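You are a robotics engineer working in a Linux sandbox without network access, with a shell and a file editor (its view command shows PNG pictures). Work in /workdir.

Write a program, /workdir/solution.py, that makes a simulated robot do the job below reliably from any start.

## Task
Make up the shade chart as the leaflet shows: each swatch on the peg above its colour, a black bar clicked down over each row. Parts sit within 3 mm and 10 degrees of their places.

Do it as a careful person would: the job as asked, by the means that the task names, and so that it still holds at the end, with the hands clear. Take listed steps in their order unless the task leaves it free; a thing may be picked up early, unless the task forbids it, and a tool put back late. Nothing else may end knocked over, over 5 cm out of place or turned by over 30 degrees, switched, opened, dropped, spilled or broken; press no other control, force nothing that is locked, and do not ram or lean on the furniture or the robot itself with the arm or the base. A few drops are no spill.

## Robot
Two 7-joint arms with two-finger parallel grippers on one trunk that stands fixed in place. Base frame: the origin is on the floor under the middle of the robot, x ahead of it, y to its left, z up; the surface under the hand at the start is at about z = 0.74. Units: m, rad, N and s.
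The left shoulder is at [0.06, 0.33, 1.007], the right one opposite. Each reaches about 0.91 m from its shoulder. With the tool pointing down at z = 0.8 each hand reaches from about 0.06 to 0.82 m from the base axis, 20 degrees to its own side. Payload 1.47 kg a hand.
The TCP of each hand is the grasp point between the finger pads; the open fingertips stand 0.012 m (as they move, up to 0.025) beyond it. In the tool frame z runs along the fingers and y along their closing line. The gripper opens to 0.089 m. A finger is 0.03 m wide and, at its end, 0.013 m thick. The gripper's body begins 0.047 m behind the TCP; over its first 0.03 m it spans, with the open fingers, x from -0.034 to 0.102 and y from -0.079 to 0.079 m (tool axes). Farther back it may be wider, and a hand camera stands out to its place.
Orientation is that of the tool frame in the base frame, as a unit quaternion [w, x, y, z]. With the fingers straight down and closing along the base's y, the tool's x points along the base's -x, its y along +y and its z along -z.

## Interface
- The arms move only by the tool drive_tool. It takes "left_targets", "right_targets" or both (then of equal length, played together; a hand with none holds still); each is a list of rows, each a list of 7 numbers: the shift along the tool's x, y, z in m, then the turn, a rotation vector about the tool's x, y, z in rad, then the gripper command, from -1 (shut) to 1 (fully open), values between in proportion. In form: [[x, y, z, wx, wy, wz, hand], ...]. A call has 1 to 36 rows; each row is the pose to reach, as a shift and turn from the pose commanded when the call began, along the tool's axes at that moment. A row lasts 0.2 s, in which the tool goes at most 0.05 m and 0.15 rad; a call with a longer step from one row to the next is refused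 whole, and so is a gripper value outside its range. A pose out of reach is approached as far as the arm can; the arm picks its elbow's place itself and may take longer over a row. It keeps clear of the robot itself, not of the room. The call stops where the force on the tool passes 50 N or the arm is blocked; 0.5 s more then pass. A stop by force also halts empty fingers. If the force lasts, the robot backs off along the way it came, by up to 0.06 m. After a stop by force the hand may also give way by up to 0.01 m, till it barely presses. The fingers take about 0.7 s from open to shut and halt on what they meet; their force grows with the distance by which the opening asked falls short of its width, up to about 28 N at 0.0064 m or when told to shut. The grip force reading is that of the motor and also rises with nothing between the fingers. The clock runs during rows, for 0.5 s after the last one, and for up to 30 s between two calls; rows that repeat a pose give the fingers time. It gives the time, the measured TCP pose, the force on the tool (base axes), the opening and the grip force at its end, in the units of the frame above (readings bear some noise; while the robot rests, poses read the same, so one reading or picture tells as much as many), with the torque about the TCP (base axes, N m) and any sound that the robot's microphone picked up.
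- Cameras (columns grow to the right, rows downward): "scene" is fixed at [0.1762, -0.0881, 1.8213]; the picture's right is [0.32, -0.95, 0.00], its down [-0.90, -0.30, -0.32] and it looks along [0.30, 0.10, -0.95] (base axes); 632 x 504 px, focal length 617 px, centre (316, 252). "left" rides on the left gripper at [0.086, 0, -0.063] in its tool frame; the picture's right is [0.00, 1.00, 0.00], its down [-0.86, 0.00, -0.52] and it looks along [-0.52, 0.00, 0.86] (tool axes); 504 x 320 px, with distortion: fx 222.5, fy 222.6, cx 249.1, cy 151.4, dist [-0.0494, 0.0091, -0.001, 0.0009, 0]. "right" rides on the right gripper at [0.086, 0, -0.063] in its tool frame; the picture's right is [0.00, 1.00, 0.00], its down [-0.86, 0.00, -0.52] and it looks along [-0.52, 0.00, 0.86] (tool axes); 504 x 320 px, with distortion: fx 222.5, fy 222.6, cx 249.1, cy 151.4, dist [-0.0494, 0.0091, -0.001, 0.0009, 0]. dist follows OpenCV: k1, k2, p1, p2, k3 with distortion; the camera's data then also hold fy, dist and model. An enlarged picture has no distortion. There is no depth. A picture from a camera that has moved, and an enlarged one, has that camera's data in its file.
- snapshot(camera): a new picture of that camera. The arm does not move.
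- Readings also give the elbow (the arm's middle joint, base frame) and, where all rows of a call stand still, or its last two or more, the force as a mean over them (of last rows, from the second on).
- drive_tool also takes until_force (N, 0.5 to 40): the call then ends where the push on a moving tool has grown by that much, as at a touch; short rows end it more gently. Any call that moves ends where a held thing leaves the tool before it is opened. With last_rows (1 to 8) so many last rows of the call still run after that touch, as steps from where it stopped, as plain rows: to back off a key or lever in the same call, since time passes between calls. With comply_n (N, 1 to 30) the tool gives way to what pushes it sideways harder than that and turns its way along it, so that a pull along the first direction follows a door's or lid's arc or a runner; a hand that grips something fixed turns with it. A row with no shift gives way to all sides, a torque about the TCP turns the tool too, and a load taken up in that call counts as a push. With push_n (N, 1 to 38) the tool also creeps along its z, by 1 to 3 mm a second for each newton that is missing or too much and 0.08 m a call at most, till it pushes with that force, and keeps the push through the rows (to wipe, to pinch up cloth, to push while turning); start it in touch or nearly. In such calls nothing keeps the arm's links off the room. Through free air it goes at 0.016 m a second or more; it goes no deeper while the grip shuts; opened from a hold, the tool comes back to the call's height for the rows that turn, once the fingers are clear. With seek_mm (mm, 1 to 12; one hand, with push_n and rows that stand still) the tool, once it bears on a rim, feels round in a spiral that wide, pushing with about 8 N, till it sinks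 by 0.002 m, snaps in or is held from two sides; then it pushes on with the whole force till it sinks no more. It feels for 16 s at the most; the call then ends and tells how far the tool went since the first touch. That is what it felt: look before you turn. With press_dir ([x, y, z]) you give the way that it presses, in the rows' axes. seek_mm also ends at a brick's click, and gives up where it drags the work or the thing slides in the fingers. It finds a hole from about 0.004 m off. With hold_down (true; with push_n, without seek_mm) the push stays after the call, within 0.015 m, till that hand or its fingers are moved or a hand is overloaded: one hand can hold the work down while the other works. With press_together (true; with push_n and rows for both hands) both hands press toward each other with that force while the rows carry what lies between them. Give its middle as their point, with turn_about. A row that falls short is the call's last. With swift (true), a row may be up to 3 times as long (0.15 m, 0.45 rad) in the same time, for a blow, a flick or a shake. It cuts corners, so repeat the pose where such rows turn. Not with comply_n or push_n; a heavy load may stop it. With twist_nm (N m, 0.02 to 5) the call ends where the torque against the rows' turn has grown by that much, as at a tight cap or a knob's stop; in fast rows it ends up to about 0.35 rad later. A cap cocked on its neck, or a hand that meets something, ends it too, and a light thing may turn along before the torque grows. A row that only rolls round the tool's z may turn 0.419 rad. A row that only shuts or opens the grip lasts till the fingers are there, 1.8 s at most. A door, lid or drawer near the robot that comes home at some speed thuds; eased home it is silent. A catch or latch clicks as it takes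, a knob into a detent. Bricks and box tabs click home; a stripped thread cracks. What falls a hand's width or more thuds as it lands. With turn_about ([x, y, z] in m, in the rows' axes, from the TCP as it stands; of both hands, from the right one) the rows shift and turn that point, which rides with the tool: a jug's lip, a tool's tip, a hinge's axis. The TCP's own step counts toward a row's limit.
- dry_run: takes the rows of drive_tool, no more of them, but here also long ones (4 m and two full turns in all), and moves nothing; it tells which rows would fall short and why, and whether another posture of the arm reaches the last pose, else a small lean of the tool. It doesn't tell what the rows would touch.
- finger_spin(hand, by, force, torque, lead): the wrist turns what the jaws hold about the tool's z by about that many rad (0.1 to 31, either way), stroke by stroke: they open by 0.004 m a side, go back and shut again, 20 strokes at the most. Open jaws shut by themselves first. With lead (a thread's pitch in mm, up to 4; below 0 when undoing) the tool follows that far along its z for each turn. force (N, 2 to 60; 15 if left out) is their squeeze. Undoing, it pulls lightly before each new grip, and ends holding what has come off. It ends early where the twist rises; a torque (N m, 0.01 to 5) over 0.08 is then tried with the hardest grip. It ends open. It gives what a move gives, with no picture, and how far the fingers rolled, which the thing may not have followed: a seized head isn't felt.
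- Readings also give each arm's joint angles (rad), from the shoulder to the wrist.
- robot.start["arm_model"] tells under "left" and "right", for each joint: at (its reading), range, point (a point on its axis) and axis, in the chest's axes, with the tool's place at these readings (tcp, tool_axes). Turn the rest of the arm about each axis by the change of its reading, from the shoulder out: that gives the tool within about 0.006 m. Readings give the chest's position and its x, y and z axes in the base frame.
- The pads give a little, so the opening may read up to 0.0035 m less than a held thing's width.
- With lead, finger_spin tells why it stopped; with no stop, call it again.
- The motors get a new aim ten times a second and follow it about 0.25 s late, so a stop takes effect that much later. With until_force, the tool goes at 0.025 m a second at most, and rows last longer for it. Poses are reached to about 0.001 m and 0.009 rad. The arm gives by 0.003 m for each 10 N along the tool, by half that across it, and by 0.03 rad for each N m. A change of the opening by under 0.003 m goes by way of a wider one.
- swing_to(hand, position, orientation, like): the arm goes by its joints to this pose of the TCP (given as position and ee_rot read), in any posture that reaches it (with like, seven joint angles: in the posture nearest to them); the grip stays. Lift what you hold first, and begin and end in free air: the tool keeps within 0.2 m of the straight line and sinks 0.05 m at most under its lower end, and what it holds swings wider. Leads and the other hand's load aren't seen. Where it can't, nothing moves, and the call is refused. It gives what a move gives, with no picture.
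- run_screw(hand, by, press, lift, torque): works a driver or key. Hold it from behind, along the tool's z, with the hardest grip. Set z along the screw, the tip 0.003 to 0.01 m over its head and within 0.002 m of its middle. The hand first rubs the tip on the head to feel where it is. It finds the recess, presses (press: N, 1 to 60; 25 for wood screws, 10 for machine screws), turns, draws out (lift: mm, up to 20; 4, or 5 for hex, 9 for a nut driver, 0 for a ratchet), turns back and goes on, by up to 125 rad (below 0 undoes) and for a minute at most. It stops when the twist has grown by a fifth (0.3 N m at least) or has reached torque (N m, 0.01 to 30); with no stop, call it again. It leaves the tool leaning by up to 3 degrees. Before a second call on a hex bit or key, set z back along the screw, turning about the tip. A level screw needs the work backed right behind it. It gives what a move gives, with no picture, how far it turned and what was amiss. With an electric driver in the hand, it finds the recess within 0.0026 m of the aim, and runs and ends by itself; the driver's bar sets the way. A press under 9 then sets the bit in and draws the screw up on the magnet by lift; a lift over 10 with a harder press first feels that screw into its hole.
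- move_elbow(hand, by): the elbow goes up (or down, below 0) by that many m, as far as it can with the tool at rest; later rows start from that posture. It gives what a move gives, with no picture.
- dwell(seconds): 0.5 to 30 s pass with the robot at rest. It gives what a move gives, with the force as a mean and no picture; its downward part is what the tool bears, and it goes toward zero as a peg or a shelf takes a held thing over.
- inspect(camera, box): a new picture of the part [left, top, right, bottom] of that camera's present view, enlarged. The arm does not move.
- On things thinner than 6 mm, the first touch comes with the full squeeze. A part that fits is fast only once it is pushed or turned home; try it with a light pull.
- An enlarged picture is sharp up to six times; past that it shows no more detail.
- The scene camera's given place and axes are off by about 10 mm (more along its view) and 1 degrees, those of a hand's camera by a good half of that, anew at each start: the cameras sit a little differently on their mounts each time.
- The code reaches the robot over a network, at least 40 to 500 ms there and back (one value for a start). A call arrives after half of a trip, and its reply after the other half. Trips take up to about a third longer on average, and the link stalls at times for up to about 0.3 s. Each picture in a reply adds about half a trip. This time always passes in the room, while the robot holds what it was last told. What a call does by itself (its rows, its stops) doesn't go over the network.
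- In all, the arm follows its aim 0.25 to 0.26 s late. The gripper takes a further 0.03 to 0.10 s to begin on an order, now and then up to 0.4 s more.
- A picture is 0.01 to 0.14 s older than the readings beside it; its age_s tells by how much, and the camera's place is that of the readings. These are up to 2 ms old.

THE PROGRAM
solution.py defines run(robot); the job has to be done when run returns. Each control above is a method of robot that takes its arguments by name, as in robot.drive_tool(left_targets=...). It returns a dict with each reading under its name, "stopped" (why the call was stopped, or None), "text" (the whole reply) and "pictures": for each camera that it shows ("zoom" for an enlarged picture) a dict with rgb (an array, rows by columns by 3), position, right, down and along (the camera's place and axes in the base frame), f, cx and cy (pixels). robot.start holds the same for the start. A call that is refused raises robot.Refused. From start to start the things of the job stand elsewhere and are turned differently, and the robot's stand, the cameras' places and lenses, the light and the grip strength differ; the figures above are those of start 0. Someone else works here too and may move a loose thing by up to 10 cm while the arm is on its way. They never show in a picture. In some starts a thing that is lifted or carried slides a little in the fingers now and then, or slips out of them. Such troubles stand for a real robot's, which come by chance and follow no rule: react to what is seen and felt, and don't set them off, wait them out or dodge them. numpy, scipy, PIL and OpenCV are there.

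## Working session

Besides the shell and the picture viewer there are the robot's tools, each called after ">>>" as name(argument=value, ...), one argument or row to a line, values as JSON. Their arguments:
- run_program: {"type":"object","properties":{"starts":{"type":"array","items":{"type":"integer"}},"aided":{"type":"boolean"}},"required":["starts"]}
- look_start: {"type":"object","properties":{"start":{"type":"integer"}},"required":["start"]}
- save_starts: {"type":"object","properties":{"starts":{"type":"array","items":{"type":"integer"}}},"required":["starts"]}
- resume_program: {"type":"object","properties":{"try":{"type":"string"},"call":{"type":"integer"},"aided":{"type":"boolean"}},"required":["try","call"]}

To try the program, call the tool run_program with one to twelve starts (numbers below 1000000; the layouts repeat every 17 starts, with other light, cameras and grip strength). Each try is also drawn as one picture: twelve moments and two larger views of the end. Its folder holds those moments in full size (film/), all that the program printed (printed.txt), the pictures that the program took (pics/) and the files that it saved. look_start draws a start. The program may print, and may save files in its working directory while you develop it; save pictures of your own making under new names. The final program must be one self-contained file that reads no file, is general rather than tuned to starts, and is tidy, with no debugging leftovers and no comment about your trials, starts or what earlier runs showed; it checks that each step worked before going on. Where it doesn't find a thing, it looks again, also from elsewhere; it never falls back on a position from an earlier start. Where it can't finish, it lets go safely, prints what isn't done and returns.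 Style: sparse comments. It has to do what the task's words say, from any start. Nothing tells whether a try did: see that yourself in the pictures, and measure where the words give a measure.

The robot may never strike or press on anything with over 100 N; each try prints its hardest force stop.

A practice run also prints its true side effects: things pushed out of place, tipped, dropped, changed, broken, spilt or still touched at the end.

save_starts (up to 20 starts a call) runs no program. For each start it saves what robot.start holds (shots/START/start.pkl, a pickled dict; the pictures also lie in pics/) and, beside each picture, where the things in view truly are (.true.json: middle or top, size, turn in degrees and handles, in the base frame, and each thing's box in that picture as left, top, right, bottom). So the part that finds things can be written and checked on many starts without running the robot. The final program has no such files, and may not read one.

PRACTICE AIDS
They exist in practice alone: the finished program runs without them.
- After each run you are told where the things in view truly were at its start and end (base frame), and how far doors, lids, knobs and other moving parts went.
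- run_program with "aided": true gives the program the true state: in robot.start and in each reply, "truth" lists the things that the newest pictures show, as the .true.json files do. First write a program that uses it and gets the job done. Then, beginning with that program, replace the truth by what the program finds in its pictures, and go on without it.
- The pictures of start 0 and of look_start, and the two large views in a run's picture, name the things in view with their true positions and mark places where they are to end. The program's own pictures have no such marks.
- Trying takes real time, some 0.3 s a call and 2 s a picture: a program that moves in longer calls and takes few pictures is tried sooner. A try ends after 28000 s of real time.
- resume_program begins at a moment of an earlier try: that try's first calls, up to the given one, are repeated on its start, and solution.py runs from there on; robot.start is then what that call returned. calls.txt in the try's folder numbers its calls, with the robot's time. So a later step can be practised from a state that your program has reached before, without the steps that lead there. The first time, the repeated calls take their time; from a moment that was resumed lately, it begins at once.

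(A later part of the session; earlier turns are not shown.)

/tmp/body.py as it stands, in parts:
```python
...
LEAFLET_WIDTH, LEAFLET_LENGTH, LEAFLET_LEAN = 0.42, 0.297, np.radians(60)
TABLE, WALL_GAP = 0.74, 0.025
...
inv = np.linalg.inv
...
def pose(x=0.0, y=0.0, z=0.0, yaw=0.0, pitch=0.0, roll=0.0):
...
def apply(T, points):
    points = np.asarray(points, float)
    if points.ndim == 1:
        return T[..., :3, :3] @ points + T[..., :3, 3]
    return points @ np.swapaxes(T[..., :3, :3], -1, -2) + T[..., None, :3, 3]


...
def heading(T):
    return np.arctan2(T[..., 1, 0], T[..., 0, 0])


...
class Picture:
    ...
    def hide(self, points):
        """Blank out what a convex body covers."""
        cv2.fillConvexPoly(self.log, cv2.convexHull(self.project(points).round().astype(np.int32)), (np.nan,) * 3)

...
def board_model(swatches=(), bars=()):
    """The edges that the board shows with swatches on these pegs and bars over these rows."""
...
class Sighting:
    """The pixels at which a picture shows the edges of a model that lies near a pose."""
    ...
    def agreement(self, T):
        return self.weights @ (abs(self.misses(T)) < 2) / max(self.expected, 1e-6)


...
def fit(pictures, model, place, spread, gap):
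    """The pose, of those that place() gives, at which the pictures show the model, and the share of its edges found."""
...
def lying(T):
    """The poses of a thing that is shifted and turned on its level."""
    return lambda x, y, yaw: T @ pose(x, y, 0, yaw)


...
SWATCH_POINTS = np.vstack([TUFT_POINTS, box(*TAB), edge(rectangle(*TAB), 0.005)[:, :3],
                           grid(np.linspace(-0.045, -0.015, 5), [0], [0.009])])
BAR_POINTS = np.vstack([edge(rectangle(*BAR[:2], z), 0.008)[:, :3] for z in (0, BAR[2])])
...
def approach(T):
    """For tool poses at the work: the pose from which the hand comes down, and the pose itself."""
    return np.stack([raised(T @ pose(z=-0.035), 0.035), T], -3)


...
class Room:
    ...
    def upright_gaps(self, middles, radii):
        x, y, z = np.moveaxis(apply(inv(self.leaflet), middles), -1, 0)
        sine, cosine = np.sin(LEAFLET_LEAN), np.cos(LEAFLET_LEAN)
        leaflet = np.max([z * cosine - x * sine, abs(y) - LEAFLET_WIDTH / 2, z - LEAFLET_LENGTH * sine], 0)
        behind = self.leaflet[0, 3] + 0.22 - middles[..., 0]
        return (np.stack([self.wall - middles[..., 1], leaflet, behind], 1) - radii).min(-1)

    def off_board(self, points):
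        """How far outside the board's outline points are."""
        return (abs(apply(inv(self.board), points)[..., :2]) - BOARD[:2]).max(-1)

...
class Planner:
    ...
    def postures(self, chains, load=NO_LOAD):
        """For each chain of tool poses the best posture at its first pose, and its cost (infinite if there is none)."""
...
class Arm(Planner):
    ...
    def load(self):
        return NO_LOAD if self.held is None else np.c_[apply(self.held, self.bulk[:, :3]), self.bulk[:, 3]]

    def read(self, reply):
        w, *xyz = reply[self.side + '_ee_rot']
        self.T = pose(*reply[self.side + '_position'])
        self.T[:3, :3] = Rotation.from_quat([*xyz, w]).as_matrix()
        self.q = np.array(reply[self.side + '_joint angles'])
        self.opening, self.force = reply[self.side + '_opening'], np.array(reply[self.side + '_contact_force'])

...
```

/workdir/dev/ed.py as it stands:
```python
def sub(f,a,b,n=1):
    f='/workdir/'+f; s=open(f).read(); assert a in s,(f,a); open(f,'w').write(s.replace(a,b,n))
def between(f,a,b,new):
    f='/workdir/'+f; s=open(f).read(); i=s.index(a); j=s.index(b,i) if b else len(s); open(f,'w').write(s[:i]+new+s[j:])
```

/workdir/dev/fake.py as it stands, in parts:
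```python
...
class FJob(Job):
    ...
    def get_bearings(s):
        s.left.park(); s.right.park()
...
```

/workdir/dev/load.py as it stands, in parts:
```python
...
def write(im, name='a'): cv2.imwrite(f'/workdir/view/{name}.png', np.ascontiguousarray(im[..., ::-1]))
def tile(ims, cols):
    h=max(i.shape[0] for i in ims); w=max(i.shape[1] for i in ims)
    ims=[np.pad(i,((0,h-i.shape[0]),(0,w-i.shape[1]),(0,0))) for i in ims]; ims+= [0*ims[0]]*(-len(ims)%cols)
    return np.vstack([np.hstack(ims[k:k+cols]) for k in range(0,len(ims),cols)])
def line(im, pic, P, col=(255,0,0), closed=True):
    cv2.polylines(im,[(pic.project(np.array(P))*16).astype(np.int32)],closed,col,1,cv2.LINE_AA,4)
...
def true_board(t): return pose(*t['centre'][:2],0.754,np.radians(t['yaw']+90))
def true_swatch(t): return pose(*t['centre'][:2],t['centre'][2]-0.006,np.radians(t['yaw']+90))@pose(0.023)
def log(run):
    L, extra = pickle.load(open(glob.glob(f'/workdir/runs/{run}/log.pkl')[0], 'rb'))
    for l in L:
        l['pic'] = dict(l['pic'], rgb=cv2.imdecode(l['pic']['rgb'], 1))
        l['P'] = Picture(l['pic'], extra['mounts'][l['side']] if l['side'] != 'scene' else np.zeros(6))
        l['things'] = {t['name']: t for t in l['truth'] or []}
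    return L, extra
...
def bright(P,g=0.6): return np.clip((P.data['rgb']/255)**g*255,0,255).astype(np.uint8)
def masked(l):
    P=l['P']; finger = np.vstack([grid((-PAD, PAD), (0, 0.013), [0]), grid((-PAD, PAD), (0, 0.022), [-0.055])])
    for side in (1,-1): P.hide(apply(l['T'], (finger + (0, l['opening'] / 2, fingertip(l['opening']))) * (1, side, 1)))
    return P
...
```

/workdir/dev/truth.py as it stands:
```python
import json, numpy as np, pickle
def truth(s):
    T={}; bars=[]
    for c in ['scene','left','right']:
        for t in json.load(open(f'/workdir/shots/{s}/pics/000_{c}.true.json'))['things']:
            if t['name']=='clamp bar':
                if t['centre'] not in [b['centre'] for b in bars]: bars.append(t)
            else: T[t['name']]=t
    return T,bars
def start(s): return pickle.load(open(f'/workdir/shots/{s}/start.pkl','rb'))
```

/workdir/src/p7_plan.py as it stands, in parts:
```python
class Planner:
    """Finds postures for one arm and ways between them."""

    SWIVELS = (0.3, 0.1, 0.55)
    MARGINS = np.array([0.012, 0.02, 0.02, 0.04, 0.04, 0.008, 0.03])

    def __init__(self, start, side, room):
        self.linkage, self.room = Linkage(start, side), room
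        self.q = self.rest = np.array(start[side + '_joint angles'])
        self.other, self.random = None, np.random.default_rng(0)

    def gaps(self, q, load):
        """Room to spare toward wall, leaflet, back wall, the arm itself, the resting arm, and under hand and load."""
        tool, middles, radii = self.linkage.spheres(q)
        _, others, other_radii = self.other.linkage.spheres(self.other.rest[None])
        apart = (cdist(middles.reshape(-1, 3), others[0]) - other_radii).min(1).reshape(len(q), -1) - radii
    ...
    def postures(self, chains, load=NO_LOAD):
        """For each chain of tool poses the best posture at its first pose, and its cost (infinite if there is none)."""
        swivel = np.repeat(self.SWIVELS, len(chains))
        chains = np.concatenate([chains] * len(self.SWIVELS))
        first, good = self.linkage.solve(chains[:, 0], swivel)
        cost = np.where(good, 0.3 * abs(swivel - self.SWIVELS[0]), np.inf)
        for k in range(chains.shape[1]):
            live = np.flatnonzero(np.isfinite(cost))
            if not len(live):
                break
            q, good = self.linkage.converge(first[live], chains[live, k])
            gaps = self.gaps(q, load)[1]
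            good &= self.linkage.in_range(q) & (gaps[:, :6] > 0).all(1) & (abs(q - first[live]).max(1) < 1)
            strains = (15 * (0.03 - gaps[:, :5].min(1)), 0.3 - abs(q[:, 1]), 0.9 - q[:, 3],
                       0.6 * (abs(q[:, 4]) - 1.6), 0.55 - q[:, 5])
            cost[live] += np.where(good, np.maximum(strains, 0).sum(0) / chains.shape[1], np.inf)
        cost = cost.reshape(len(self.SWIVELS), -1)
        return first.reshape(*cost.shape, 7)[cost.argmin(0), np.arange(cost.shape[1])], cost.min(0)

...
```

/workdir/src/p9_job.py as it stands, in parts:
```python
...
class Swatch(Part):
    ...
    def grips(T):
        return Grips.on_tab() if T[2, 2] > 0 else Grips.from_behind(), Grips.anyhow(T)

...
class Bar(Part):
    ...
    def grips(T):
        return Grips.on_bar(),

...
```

```bash
cd /workdir/runs/021_start8 && grep -v "match<review" debug.txt | awk '/=== swatch 4 effort 0/{f=1} /=== swatch 5 effort 0/{f=0} f' | cut -c1-190; grep -c . debug.txt; grep "NOTE\|POSTURE\|REFUSED" debug.txt | cut -c1-250 | head -20
```

```text
[187 p49] === swatch 4 effort 0 t=379.3
[187 p49] handle swatch 4 to_seat True at [0.8503 0.0969 0.74  ] up [0. 0. 1.]
[187 p49] chose left seat least penalty 6.0
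[189 p50]   fit match<pick_up q 0.91 shift [ 0.8 -0.2 -0.4] [-0.2 -0.4  0.6] true white d [-0.9  0.6  0.6] yaw -0.6 tilt 0
[194 p50]   descend pick_up to -0.2 F [-0.6  0.3  0.7] off [-0.4  0.4] 
[195 p50] picked left seat opening 0.016 held [-18.2   0.   25. ] lean 46 cam side 0.7
[195 p50] set_down
[204 p50]   descend set_down to -0.6 F [ 0.8  0.1 -0.1] off [-0.4  0.1] 
[207 p50] --- done False
[207 p50] === swatch 4 effort 1 t=407.9
[207 p50] handle swatch 4 to_seat True at [0.6479 0.1501 0.7403] up [0. 0. 1.]
[214 p53]   fit examine<handle q 0.87 shift [-0.4  0.5 -0.4] [ 2.  -2.2  1.2] true white d [0.2 1.  0.9] yaw -1.5 tilt 0
[214 p53]   fit examine<handle q 0.87 shift [-0. -0. -0.] [-0.2  0.1 -0. ] true white d [0.2 1.  0.9] yaw -1.5 tilt 0
[214 p53] examined swatch 4 at [0.6474 0.1499 0.7399] up [0.0371 0.0306 0.9988] done False true white d [0.2 1.  0.9] yaw -1.5 tilt 0
[214 p53] chose right seat least penalty 0.2
[220 p54]   fit match<pick_up q 0.91 shift [ 0.   0.6 -0.1] [-0.2  0.5  0.2] true white d [0.1 0.6 0.8] yaw -1.7 tilt 0
[225 p54]   descend pick_up to 0.5 F [0.3 0.1 0. ] off [0.2 0.4] 
[226 p54] picked right seat opening 0.0162 held [10.8  0.  29.4] lean 19 cam side -1.0
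[226 p54] put_on
[226 p54] hover_over_seat
[233 p55]   fit follow_board<board_stays q 0.64 shift [-4.1 -0.1  0. ] [0.  0.  0.4] true shade d [4.2 0.4 0. ] yaw -0.2 tilt 0
[233 p55]   fit follow_board<board_stays q 0.65 shift [-0.9  0.   0. ] [0.  0.  0.2] true shade d [4.2 0.4 0. ] yaw -0.2 tilt 0
[234 p55]   descend hover_over_seat to 19.3 F [ 0.2 -0.4  0.1] off [-0.2  0.7] 
[235 p56]   fit follow_board<board_stays q 0.27 shift [ 1.4 -0.2  0. ] [ 0.   0.  -0.1] true shade d [2.7 0.6 0. ] yaw -0.1 tilt 0
[235 p56]   fit follow_board<board_stays q 0.35 shift [-0.5 -0.6  0. ] [ 0.   0.  -0.3] true shade d [-81.3 -47.6   0. ] yaw 5.7 tilt 0
[240 p57]   fit follow_board<look_at_board q 0.85 shift [2.4 0.5 0. ] [ 0.   0.  -0.1] true shade d [ 1.8 -0.   0. ] yaw -0.1 tilt 0
[241 p58]   fit measure_hold<hover_over_seat q 0.65 shift [ 0.  -0.7  0. ] [ 0.  -0.   0.2] true white d [-1.2  1.2  1.3] yaw 0.8 tilt 42
[241 p58]   fit measure_hold<hover_over_seat q 0.84 shift [-0.9 -0.9  0.3] [-0.   2.   0.4] true white d [-0.5  1.4  0.2] yaw 0.4 tilt 42
[245 p59]   fit follow_board<board_stays q 0.69 shift [-1.  -0.9  0. ] [ 0.   0.  -0.1] true shade d [2.8 0.8 0. ] yaw -0.1 tilt 0
[245 p59]   fit follow_board<board_stays q 0.70 shift [-0.4 -0.1  0. ] [0.  0.  0.1] true shade d [2.7 0.8 0. ] yaw -0.0 tilt 0
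[246 p59]   descend hover_over_seat to 20.4 F [ 0.  -0.4 -0.4] off [-0.7 -0.6] 
[247 p60]   fit follow_board<board_stays q 0.31 shift [ 0.2 -0.   0. ] [ 0.  0. -0.] true shade d [2.6 0.9 0. ] yaw -0.0 tilt 0
[247 p60]   fit follow_board<board_stays q 0.40 shift [-0.5 -0.2  0. ] [0.  0.  0.4] true shade d [-82.  -46.9   0. ] yaw 5.1 tilt 0
[253 p61]   fit follow_board<look_at_board q 0.86 shift [0.8 1.4 0. ] [0.  0.  0.1] true shade d [ 2.  -0.6  0. ] yaw -0.2 tilt 0
[254 p62]   fit measure_hold<hover_over_seat q 0.66 shift [-2.2 -0.6  0. ] [-0.   0.   0.2] true white d [ 1.8  1.  -0.9] yaw 0.4 tilt 42
[254 p62]   fit measure_hold<hover_over_seat q 0.84 shift [ 1.5 -0.6 -1.9] [-0.   0.2  0. ] true white d [-1.9  1.   0.9] yaw 0.5 tilt 42
[258 p63]   fit follow_board<board_stays q 0.70 shift [-0.  -2.5  0. ] [ 0.   0.  -0.1] true shade d [2. 2. 0.] yaw -0.1 tilt 0
[258 p63]   fit follow_board<board_stays q 0.71 shift [-0.3 -0.2  0. ] [0.  0.  0.1] true shade d [2.  1.9 0. ] yaw -0.1 tilt 0
[259 p63]   descend hover_over_seat to 20.9 F [-0.6 -0.5  0.1] off [-0.5  1.2] 
[260 p64]   fit follow_board<board_stays q 0.29 shift [-0.4  1.3  0. ] [0. 0. 0.] true shade d [2.4 0.6 0. ] yaw -0.1 tilt 0
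[260 p64]   fit follow_board<board_stays q 0.44 shift [ 1.6 -2.2  0. ] [0.  0.  0.2] true shade d [-81.8 -47.1   0. ] yaw 5.2 tilt 0
[261 p65]   fit measure_hold<hover_over_seat q 0.80 shift [-0.6  0.8  0. ] [ 0.   0.  -0.1] true white d [-0.4  0.1  1.7] yaw -0.1 tilt 1
[263 p65] TROUBLE in hover_over_seat NoWay the right arm cannot get there
[263 p65] let_go
[263 p65] set_down
[270 p65]   descend set_down to -1.9 F [ 0.5 -0.5  0.3] off [-0.1  0.8] 
[273 p65] --- done False
[273 p65] === swatch 4 effort 4 t=518.9
[273 p65] survey leads [array([0.5958, 0.1389])]
[273 p65] review
[277 p66]   fit follow_board<look_at_board q 0.18 shift [-0.2  0.2  0. ] [0.  0.  1.7] true shade d [-82.9 -44.9   0. ] yaw 3.5 tilt 0
[277 p66]   fit follow_board<look_at_board q 0.95 shift [-0.1  0.   0. ] [0. 0. 0.] true shade d [-0.1  0.3  0. ] yaw 0.2 tilt 0
[292 p74] surveyed swatch 4:[0.596 0.14  0.74 ] swatch 5:[0.602 0.427 0.74 ] swatch 6:[0.714 0.319 0.74 ] swatch 7:[0.762 0.226 0.74 ] swatch 8:[0.529 0.089 0.74 ] swatch 9:[0.601 0.219 0.74
[292 p74] --- done False
[292 p74] === swatch 4 effort 5 t=571.7
[292 p74] handle swatch 4 to_seat True at [0.5963 0.1401 0.74  ] up [ 0.0725 -0.0146  0.9973]
[298 p77]   fit examine<handle q 0.83 shift [-1.2  0.8 -0.2] [4.2 3.  0.3] true white d [-0.2  0.2  0.8] yaw -0.7 tilt 0
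[298 p77]   fit examine<handle q 0.84 shift [-0.  0. -0.] [0.1 0.  0. ] true white d [-0.1  0.2  0.8] yaw -0.7 tilt 0
[298 p77] examined swatch 4 at [0.5952 0.1411 0.7397] up [0.0203 0.06   0.998 ] done False true white d [-0.1  0.2  0.8] yaw -0.7 tilt 0
[298 p77] chose right seat least penalty 0.2
[306 p78]   fit match<pick_up q 0.86 shift [-0.6 -0.1 -0.2] [-0.3 -0.2  0.6] true white d [0.5 0.5 1. ] yaw -1.3 tilt 0
[311 p78]   descend pick_up to 0.5 F [-0.5 -0.2  0. ] off [0.2 0.3] 
[312 p78] picked right seat opening 0.016 held [-8.   0.  29.1] lean 13 cam side 1.0
[312 p78] put_on
[312 p78] hover_over_seat
[316 p79]   fit follow_board<board_stays q 0.92 shift [-1.9 -0.9  0. ] [0.  0.  0.4] true shade d [1.8 1.1 0. ] yaw -0.2 tilt 0
[317 p79]   descend hover_over_seat to 20.3 F [0.3 0.1 1.2] off [-1.   0.3] 
[318 p80]   fit follow_board<board_stays q 0.55 shift [0.4 0.6 0. ] [ 0.   0.  -0.1] true shade d [1.4 0.6 0. ] yaw -0.1 tilt 0
[318 p80]   fit follow_board<board_stays q 0.55 shift [0.2 0.1 0. ] [0. 0. 0.] true shade d [1.4 0.6 0. ] yaw -0.1 tilt 0
[319 p81]   fit measure_hold<hover_over_seat q 0.97 shift [ 0.1 -0.   0. ] [-0.  -0.   0.1] true white d [0.1 0.1 1.1] yaw 0.4 tilt 2
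[326 p81]   descend put_on to 0.0 F [ 0.7 -0.3  1.1] off [-0.1  0.4] 
[331 p82]   fit match<put_on q 0.85 shift [-0.7  0.3 -0.4] [-0.  -0.2  0.6] true white d [0.6 0.5 1. ] yaw -0.7 tilt 0
[331 p82] --- done True
466
[732 p164] NOTE drive_tool ['slide', 'descend', 'click_down'] ['heard: snap'] 
[827 p179] NOTE drive_tool ['slide', 'descend', 'click_down'] ['heard: snap'] 
[920 p193] NOTE drive_tool ['slide', 'descend', 'click_down'] ['heard: snap'] 
```

```bash
cd /workdir/dev && export OPENBLAS_NUM_THREADS=1 && cat > v1.py <<'E'
from fake import *
L,e=log('021_start6')
j=FJob(6,0,6); j.room.wall=e['room']['wall']; j.room.leaflet=e['room']['leaflet']; j.get_bearings()
print(e['room']['leaflet'][:3,3],heading(e['room']['leaflet']), apply(e['room']['leaflet'],(0,LEAFLET_WIDTH/2,0)))
l=L[143]; T=true_swatch(l['things']['green swatch']); T[2,3]=TABLE
print(T[:3,3],apply(inv(j.room.leaflet),T[:3,3]), heading(T))
for g in Swatch.grips(T):
    for arm in j.arms:
        tools=T@g.poses; c=arm.postures(approach(tools))[1]; print(g.use,arm.side,np.isfinite(c).sum(),c.min())
        m=arm.MARGINS.copy()
        for mm in (0.012,0.006,0):
            arm.MARGINS=m.copy(); arm.MARGINS[1]=mm; c=arm.postures(approach(tools))[1]+g.penalties; print('   ',mm,np.isfinite(c).sum(),c.min())
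        arm.MARGINS=m
ims=[]
for k in (140,141,142,143):
    im=bright(L[k]['P']); P=L[k]['P']; F=j.room.leaflet
    top=LEAFLET_LENGTH*np.array([np.cos(LEAFLET_LEAN),0,np.sin(LEAFLET_LEAN)]); s=np.array([0,LEAFLET_WIDTH/2,0])
    line(im,P,apply(F,np.linspace(s,-s,30)),closed=False); line(im,P,apply(F,np.linspace(s,s+top,30)),closed=False); ims.append(im)
write(tile(ims,2))
E
python v1.py
```

```text
[ 0.8117 -0.0394  0.74  ] 0.04339814812635449 [0.8026 0.1704 0.74  ]
[0.8416 0.1976 0.74  ] [0.0401 0.2355 0.    ] -0.1919862177193762
seat left 0 inf
    0.012 0 inf
    0.006 0 inf
    0 0 inf
seat right 0 inf
    0.012 0 inf
    0.006 0 inf
    0 0 inf
shift left 2 0.5246652954913702
    0.012 12 1.50079807386043
    0.006 14 1.41079807386043
    0 23 0.9538743028660024
shift right 0 inf
    0.012 0 inf
    0.006 0 inf
    0 0 inf
```

View /workdir/view/a.png

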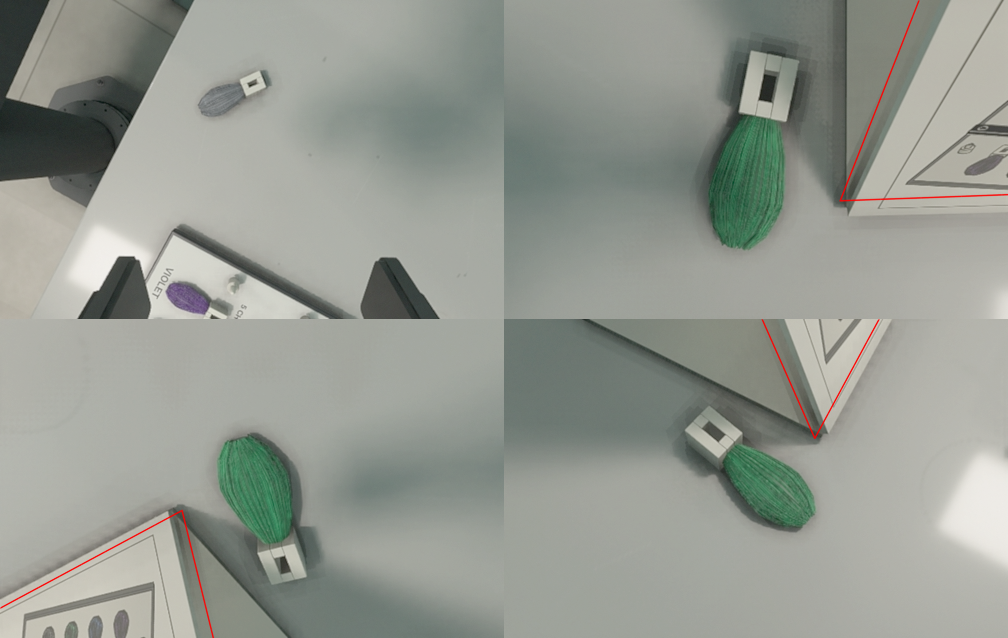

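```bash
cd /workdir/dev && export OPENBLAS_NUM_THREADS=1 && python - <<'E'
from ed import *
sub('src/p7_plan.py',"""    MARGINS = np.array([0.012, 0.02, 0.02, 0.04, 0.04, 0.008, 0.03])
""","""    MARGINS = np.array([0.012, 0.02, 0.02, 0.04, 0.04, 0.008, 0.03])
    # At the work the hand moves slowly, so it may come this much nearer if it has to.
    SLACK = np.array([0.006, 0.014, 0, 0, 0, 0, np.inf])
""")
sub('src/p7_plan.py',"""(gaps[:, :6] > 0).all(1) & (abs(q - first[live]).max(1) < 1)
            strains = (15 * (0.03 - gaps[:, :5].min(1)), 0.3 - abs(q[:, 1]), 0.9 - q[:, 3],
""","""(gaps > -self.SLACK).all(1) & (abs(q - first[live]).max(1) < 1)
            gap = gaps[:, :5].min(1)
            strains = (15 * (0.03 - gap), -600 * gap, 0.3 - abs(q[:, 1]), 0.9 - q[:, 3],
""")
E
cat > v2.py <<'E'
from fake import *
rng=np.random.default_rng(1)
for k in map(int,sys.argv[1:]):
    j=FJob(k,0,k); j.get_bearings(); bad=[]; n=0
    for p in j.swatches:
        for rep in range(8):
            a=rng.uniform(0,7); d=rng.uniform(0.05,0.1); T=pose(d*np.cos(a),d*np.sin(a))@p.real@pose(yaw=rng.uniform(-.3,.3))
            P=apply(T,SWATCH_POINTS)
            g=j.room.upright_gaps(P[None],0)[0]
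            if g[0]<0.035 or g[1]<0.008 or g[2]<0.02 or j.room.off_board(P).min()<0.005 or P[:,0].min()<j.room.board[0,3]-0.23: continue
            n+=1; best=np.inf
            for gr in Swatch.grips(T):
                for arm in j.arms:
                    best=min(best,(arm.postures(approach(T@gr.poses))[1]+gr.penalties).min())
                    if best<3: break
                if best<3: break
            if best>8: bad.append((T[:2,3].round(2).tolist(),round(float(heading(T)),1),g.round(3).tolist(),round(best,1)))
    print(k,n,bad,flush=True)
E
(python v2.py 0 1 2 3 4 5 6 7 8 > /tmp/a.txt & python v2.py 9 10 11 12 13 14 15 16 > /tmp/b.txt; wait); cat /tmp/a.txt /tmp/b.txt
```

```text
0 84 []
1 71 []
2 82 []
3 89 []
4 79 []
5 75 []
6 69 [([0.89, 0.2], -0.1, [0.334, 0.023, 0.128], inf)]
7 76 []
8 77 [([0.97, 0.24], -2.4, [0.229, 0.096, 0.109], inf), ([0.93, 0.27], -2.4, [0.198, 0.122, 0.144], inf), ([0.98, 0.28], -2.3, [0.187, 0.134, 0.108], inf), ([0.97, 0.26], -2.3, [0.206, 0.115, 0.11], inf), ([0.94, 0.39], -3.1, [0.113, 0.236, 0.128], inf), ([0.95, 0.41], 2.8, [0.094, 0.251, 0.118], inf)]
9 84 [([1.0, 0.34], 0.6, [0.146, 0.049, 0.147], inf), ([0.97, 0.4], 0.2, [0.095, 0.116, 0.17], inf), ([0.99, 0.35], 0.3, [0.143, 0.066, 0.15], inf), ([1.02, 0.36], 0.6, [0.125, 0.069, 0.122], inf), ([1.03, 0.29], 0.2, [0.197, 0.015, 0.116], inf)]
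10 86 [([0.95, 0.4], 1.6, [0.151, 0.136, 0.156], inf), ([1.01, 0.31], 1.9, [0.233, 0.054, 0.085], inf), ([0.97, 0.36], 1.6, [0.185, 0.101, 0.137], inf)]
11 83 []
12 77 []
13 83 [([0.92, 0.33], -2.2, [0.127, 0.12, 0.146], inf), ([0.96, 0.26], -2.4, [0.204, 0.048, 0.105], inf), ([0.96, 0.25], -2.0, [0.202, 0.039, 0.122], inf)]
14 66 []
15 90 []
16 86 []
```

```bash
cd /workdir/dev && export OPENBLAS_NUM_THREADS=1 && cat > v3.py <<'E'
exec(open('/workdir/dev/load.py').read())
for run in sys.argv[1:]:
    L,e=log(run); rows=[]
    for k,l in enumerate(L):
        if 'board_stays' not in l['stack'][:3] or 'views' in l['stack'][:2] or 'shade board' not in l['things']: continue
        P=masked(l); done=l['done']
        if l['held'] is not None: P.hide(apply(l['T']@l['held'], BAR_POINTS if sum(done)>=12 else SWATCH_POINTS))
        model=board_model([i for i in range(12) if done[i]],[i for i in range(3) if done[12+i]])
        tb=true_board(l['things']['shade board']); out=[]
        for B in (l['board'], pose(0.05,0.03)@l['board'], pose(0.0,0.046)@l['board'],pose(-0.086,0.0)@l['board']):
            T,q=fit([P],model,lying(B),(0.003,0.003,0.015),0.003); s=Sighting(P,model,T,0.0006); out.append((s.coverage,s.agreement(T),T))
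        T=out[0][2]; seat=apply(inv(T),l['T'][:3,3])*(1,1,0)
        err=(apply(inv(tb),apply(T,seat))-seat)[:2]*1000
        print(run[4:],k,l['side'][0],sum(done),'cov %.2f agr %.2f'%out[0][:2],'err',err.round(1),'wrong',' '.join('%.2f/%.2f'%o[:2] for o in out[1:]))
E
(python v3.py 021_start8 021_start2 > /tmp/a.txt & python v3.py 021_start10 021_start6 > /tmp/b.txt; wait); cat /tmp/a.txt /tmp/b.txt | awk '{print}' | sort -k6,6n | awk 'NR<=45 || NR%6==0'
```

```text
start10 41 l 3 cov 0.18 agr 0.99 err [-0. -1.] wrong 0.21/0.12 0.15/0.83 0.06/0.23
start10 44 l 3 cov 0.18 agr 0.97 err [ 0.  -0.8] wrong 0.20/0.10 0.15/0.83 0.05/0.29
start10 47 l 3 cov 0.18 agr 0.96 err [-0.2 -0.7] wrong 0.19/0.09 0.14/0.84 0.05/0.29
start8 56 r 3 cov 0.18 agr 0.47 err [-2.6 -0.5] wrong 0.22/0.06 0.14/0.26 0.09/0.30
start8 60 r 3 cov 0.18 agr 0.48 err [-2.6 -0.8] wrong 0.21/0.08 0.15/0.28 0.08/0.22
start8 80 r 3 cov 0.18 agr 0.94 err [-1.3 -0.4] wrong 0.26/0.06 0.15/0.67 0.09/0.20
start8 64 r 3 cov 0.19 agr 0.46 err [-2.3 -0.4] wrong 0.25/0.05 0.15/0.23 0.09/0.24
start2 57 r 3 cov 0.20 agr 0.99 err [-0.4 -1.7] wrong 0.31/0.07 0.18/0.72 0.15/0.21
start10 23 l 0 cov 0.22 agr 0.82 err [-0.4 -1.2] wrong 0.38/0.10 0.28/0.50 0.09/0.22
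start10 26 l 0 cov 0.22 agr 0.90 err [-0.4 -1. ] wrong 0.38/0.12 0.27/0.51 0.09/0.19
start8 37 l 0 cov 0.22 agr 0.81 err [ 0.2 -0.4] wrong 0.41/0.10 0.26/0.53 0.05/0.00
start10 20 l 0 cov 0.23 agr 0.89 err [-0.4 -1.3] wrong 0.37/0.11 0.28/0.53 0.09/0.18
start10 36 l 2 cov 0.24 agr 0.67 err [-1.  -1.1] wrong 0.29/0.10 0.21/0.56 0.10/0.22
start2 21 l 0 cov 0.24 agr 0.97 err [0.5 0. ] wrong 0.44/0.10 0.29/0.53 0.10/0.29
start8 55 r 3 cov 0.24 agr 0.82 err [-3.9 -0.1] wrong 0.24/0.06 0.19/0.70 0.11/0.16
start8 59 r 3 cov 0.24 agr 0.86 err [-2.7 -0.8] wrong 0.24/0.05 0.19/0.73 0.11/0.16
start6 27 l 0 cov 0.25 agr 0.91 err [-0.2 -1.1] wrong 0.46/0.12 0.30/0.53 0.10/0.23
start8 47 l 2 cov 0.25 agr 0.95 err [-0.2 -0.6] wrong 0.30/0.07 0.18/0.66 0.06/0.24
start8 63 r 3 cov 0.25 agr 0.86 err [-1.9 -1.8] wrong 0.25/0.10 0.20/0.68 0.11/0.07
start2 37 l 2 cov 0.26 agr 0.71 err [-0.3 -0. ] wrong 0.39/0.06 0.25/0.41 0.13/0.24
start2 40 l 2 cov 0.26 agr 0.56 err [-0.5 -1.1] wrong 0.36/0.04 0.24/0.27 0.12/0.17
start8 116 r 7 cov 0.26 agr 0.68 err [-2.2 -0.4] wrong 0.24/0.11 0.26/0.35 0.18/0.65
start10 152 l 11 cov 0.27 agr 0.95 err [ 0.3 -0.9] wrong 0.23/0.22 0.25/0.61 0.42/0.45
start6 37 l 2 cov 0.27 agr 0.85 err [-0.4 -1.1] wrong 0.40/0.11 0.24/0.47 0.14/0.24
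start8 42 l 1 cov 0.27 agr 0.87 err [ 0.1 -0.4] wrong 0.38/0.10 0.23/0.44 0.08/0.26
start10 103 l 7 cov 0.28 agr 0.93 err [-0.5 -1.1] wrong 0.32/0.34 0.23/0.58 0.18/0.57
start2 26 l 1 cov 0.28 agr 0.88 err [ 0.1 -0.5] wrong 0.45/0.08 0.28/0.52 0.12/0.25
start2 29 l 1 cov 0.28 agr 0.86 err [ 0.  -0.4] wrong 0.45/0.08 0.28/0.53 0.13/0.25
start2 32 l 1 cov 0.28 agr 0.87 err [-0.2 -0.6] wrong 0.45/0.11 0.28/0.53 0.13/0.23
start10 35 l 2 cov 0.29 agr 0.92 err [-1.  -1.1] wrong 0.29/0.10 0.27/0.52 0.14/0.22
start2 56 r 3 cov 0.29 agr 0.94 err [-0.4 -1.8] wrong 0.40/0.07 0.24/0.54 0.20/0.28
start6 32 l 1 cov 0.29 agr 0.89 err [-0.2 -1. ] wrong 0.48/0.08 0.29/0.51 0.14/0.25
start8 46 l 2 cov 0.29 agr 0.96 err [-0.2 -0.3] wrong 0.44/0.09 0.25/0.47 0.12/0.45
start10 108 l 8 cov 0.30 agr 0.91 err [-0.2 -0.8] wrong 0.38/0.21 0.34/0.42 0.34/0.37
start10 43 l 3 cov 0.30 agr 0.97 err [-0.1 -0.7] wrong 0.37/0.08 0.25/0.66 0.14/0.41
start10 46 l 3 cov 0.30 agr 0.94 err [-0.1 -0.5] wrong 0.38/0.07 0.25/0.65 0.14/0.43
start8 190 r 14 cov 0.30 agr 0.66 err [-1.3 -0.7] wrong 0.34/0.09 0.42/0.31 0.47/0.07
start10 147 l 10 cov 0.31 agr 0.96 err [ 0.2 -0.9] wrong 0.31/0.19 0.26/0.52 0.43/0.56
start10 25 l 0 cov 0.31 agr 0.94 err [-0.6 -1.1] wrong 0.41/0.13 0.34/0.56 0.11/0.19
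start10 40 l 3 cov 0.31 agr 0.94 err [-0.3 -0.8] wrong 0.37/0.11 0.25/0.64 0.14/0.41
start8 161 r 12 cov 0.31 agr 0.70 err [-1.1 -0.7] wrong 0.51/0.05 0.38/0.38 0.31/0.46
start10 19 l 0 cov 0.32 agr 0.95 err [-0.5 -0.8] wrong 0.42/0.10 0.34/0.57 0.12/0.16
start10 22 l 0 cov 0.32 agr 0.92 err [-0.4 -0.8] wrong 0.41/0.11 0.34/0.57 0.12/0.16
start2 39 l 2 cov 0.32 agr 0.90 err [-0.3 -0.4] wrong 0.40/0.10 0.30/0.49 0.15/0.27
start2 80 l 7 cov 0.32 agr 0.91 err [0.1 0.1] wrong 0.42/0.11 0.32/0.45 0.25/0.64
start6 110 l 7 cov 0.32 agr 0.87 err [-0.2 -0.8] wrong 0.43/0.15 0.32/0.50 0.26/0.56
start2 20 l 0 cov 0.34 agr 0.92 err [ 0.5 -0.3] wrong 0.50/0.10 0.37/0.54 0.13/0.21
start10 52 l 4 cov 0.35 agr 0.91 err [-0.4 -0.7] wrong 0.50/0.07 0.39/0.46 0.18/0.41
start8 85 l 4 cov 0.36 agr 0.74 err [-0.4  0. ] wrong 0.51/0.09 0.43/0.41 0.19/0.42
start2 85 l 7 cov 0.39 agr 0.96 err [-0.6 -0.1] wrong 0.56/0.07 0.37/0.50 0.35/0.56
start10 151 l 11 cov 0.40 agr 0.96 err [ 0.1 -1. ] wrong 0.33/0.21 0.38/0.52 0.45/0.58
start10 64 l 6 cov 0.41 agr 0.93 err [-0.7 -1.3] wrong 0.49/0.08 0.37/0.40 0.30/0.66
start8 165 r 12 cov 0.42 agr 0.86 err [-1.2 -0. ] wrong 0.50/0.05 0.52/0.33 0.29/0.63
start2 61 l 4 cov 0.44 agr 0.91 err [0.8 0.1] wrong 0.63/0.06 0.48/0.41 0.26/0.50
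start8 106 l 6 cov 0.45 agr 0.85 err [-0.2  0.2] wrong 0.48/0.04 0.42/0.31 0.27/0.56
start2 47 l 2 cov 0.46 agr 0.88 err [ 0.7 -1.3] wrong 0.63/0.09 0.47/0.39 0.25/0.63
start10 180 r 12 cov 0.49 agr 0.91 err [-1.4 -0.5] wrong 0.68/0.05 0.54/0.47 0.30/0.66
start10 176 r 12 cov 0.50 agr 0.92 err [-1.7 -0.6] wrong 0.61/0.10 0.52/0.48 0.45/0.65
start2 91 l 8 cov 0.53 agr 0.88 err [0.5 0.6] wrong 0.48/0.09 0.66/0.41 0.32/0.58
start6 76 l 6 cov 0.54 agr 0.94 err [ 0.2 -0.2] wrong 0.50/0.08 0.54/0.37 0.56/0.48
start8 147 l 11 cov 0.55 agr 0.86 err [-0.6  0.2] wrong 0.46/0.10 0.55/0.39 0.38/0.68
start2 101 l 10 cov 0.60 agr 0.91 err [-0.1  0.4] wrong 0.43/0.07 0.51/0.42 0.44/0.68
start2 145 r 13 cov 0.68 agr 0.92 err [ 0.9 -1.2] wrong 0.48/0.12 0.47/0.63 0.52/0.53
start2 100 l 10 cov 0.72 agr 0.94 err [-0.   0.4] wrong 0.61/0.04 0.70/0.45 0.47/0.67
start2 133 r 12 cov 0.76 agr 0.84 err [ 1.3 -1.6] wrong 0.62/0.13 0.60/0.52 0.55/0.55
start8 180 r 13 cov 0.81 agr 0.81 err [-1.4  0.3] wrong 0.82/0.09 0.75/0.39 0.72/0.53
```

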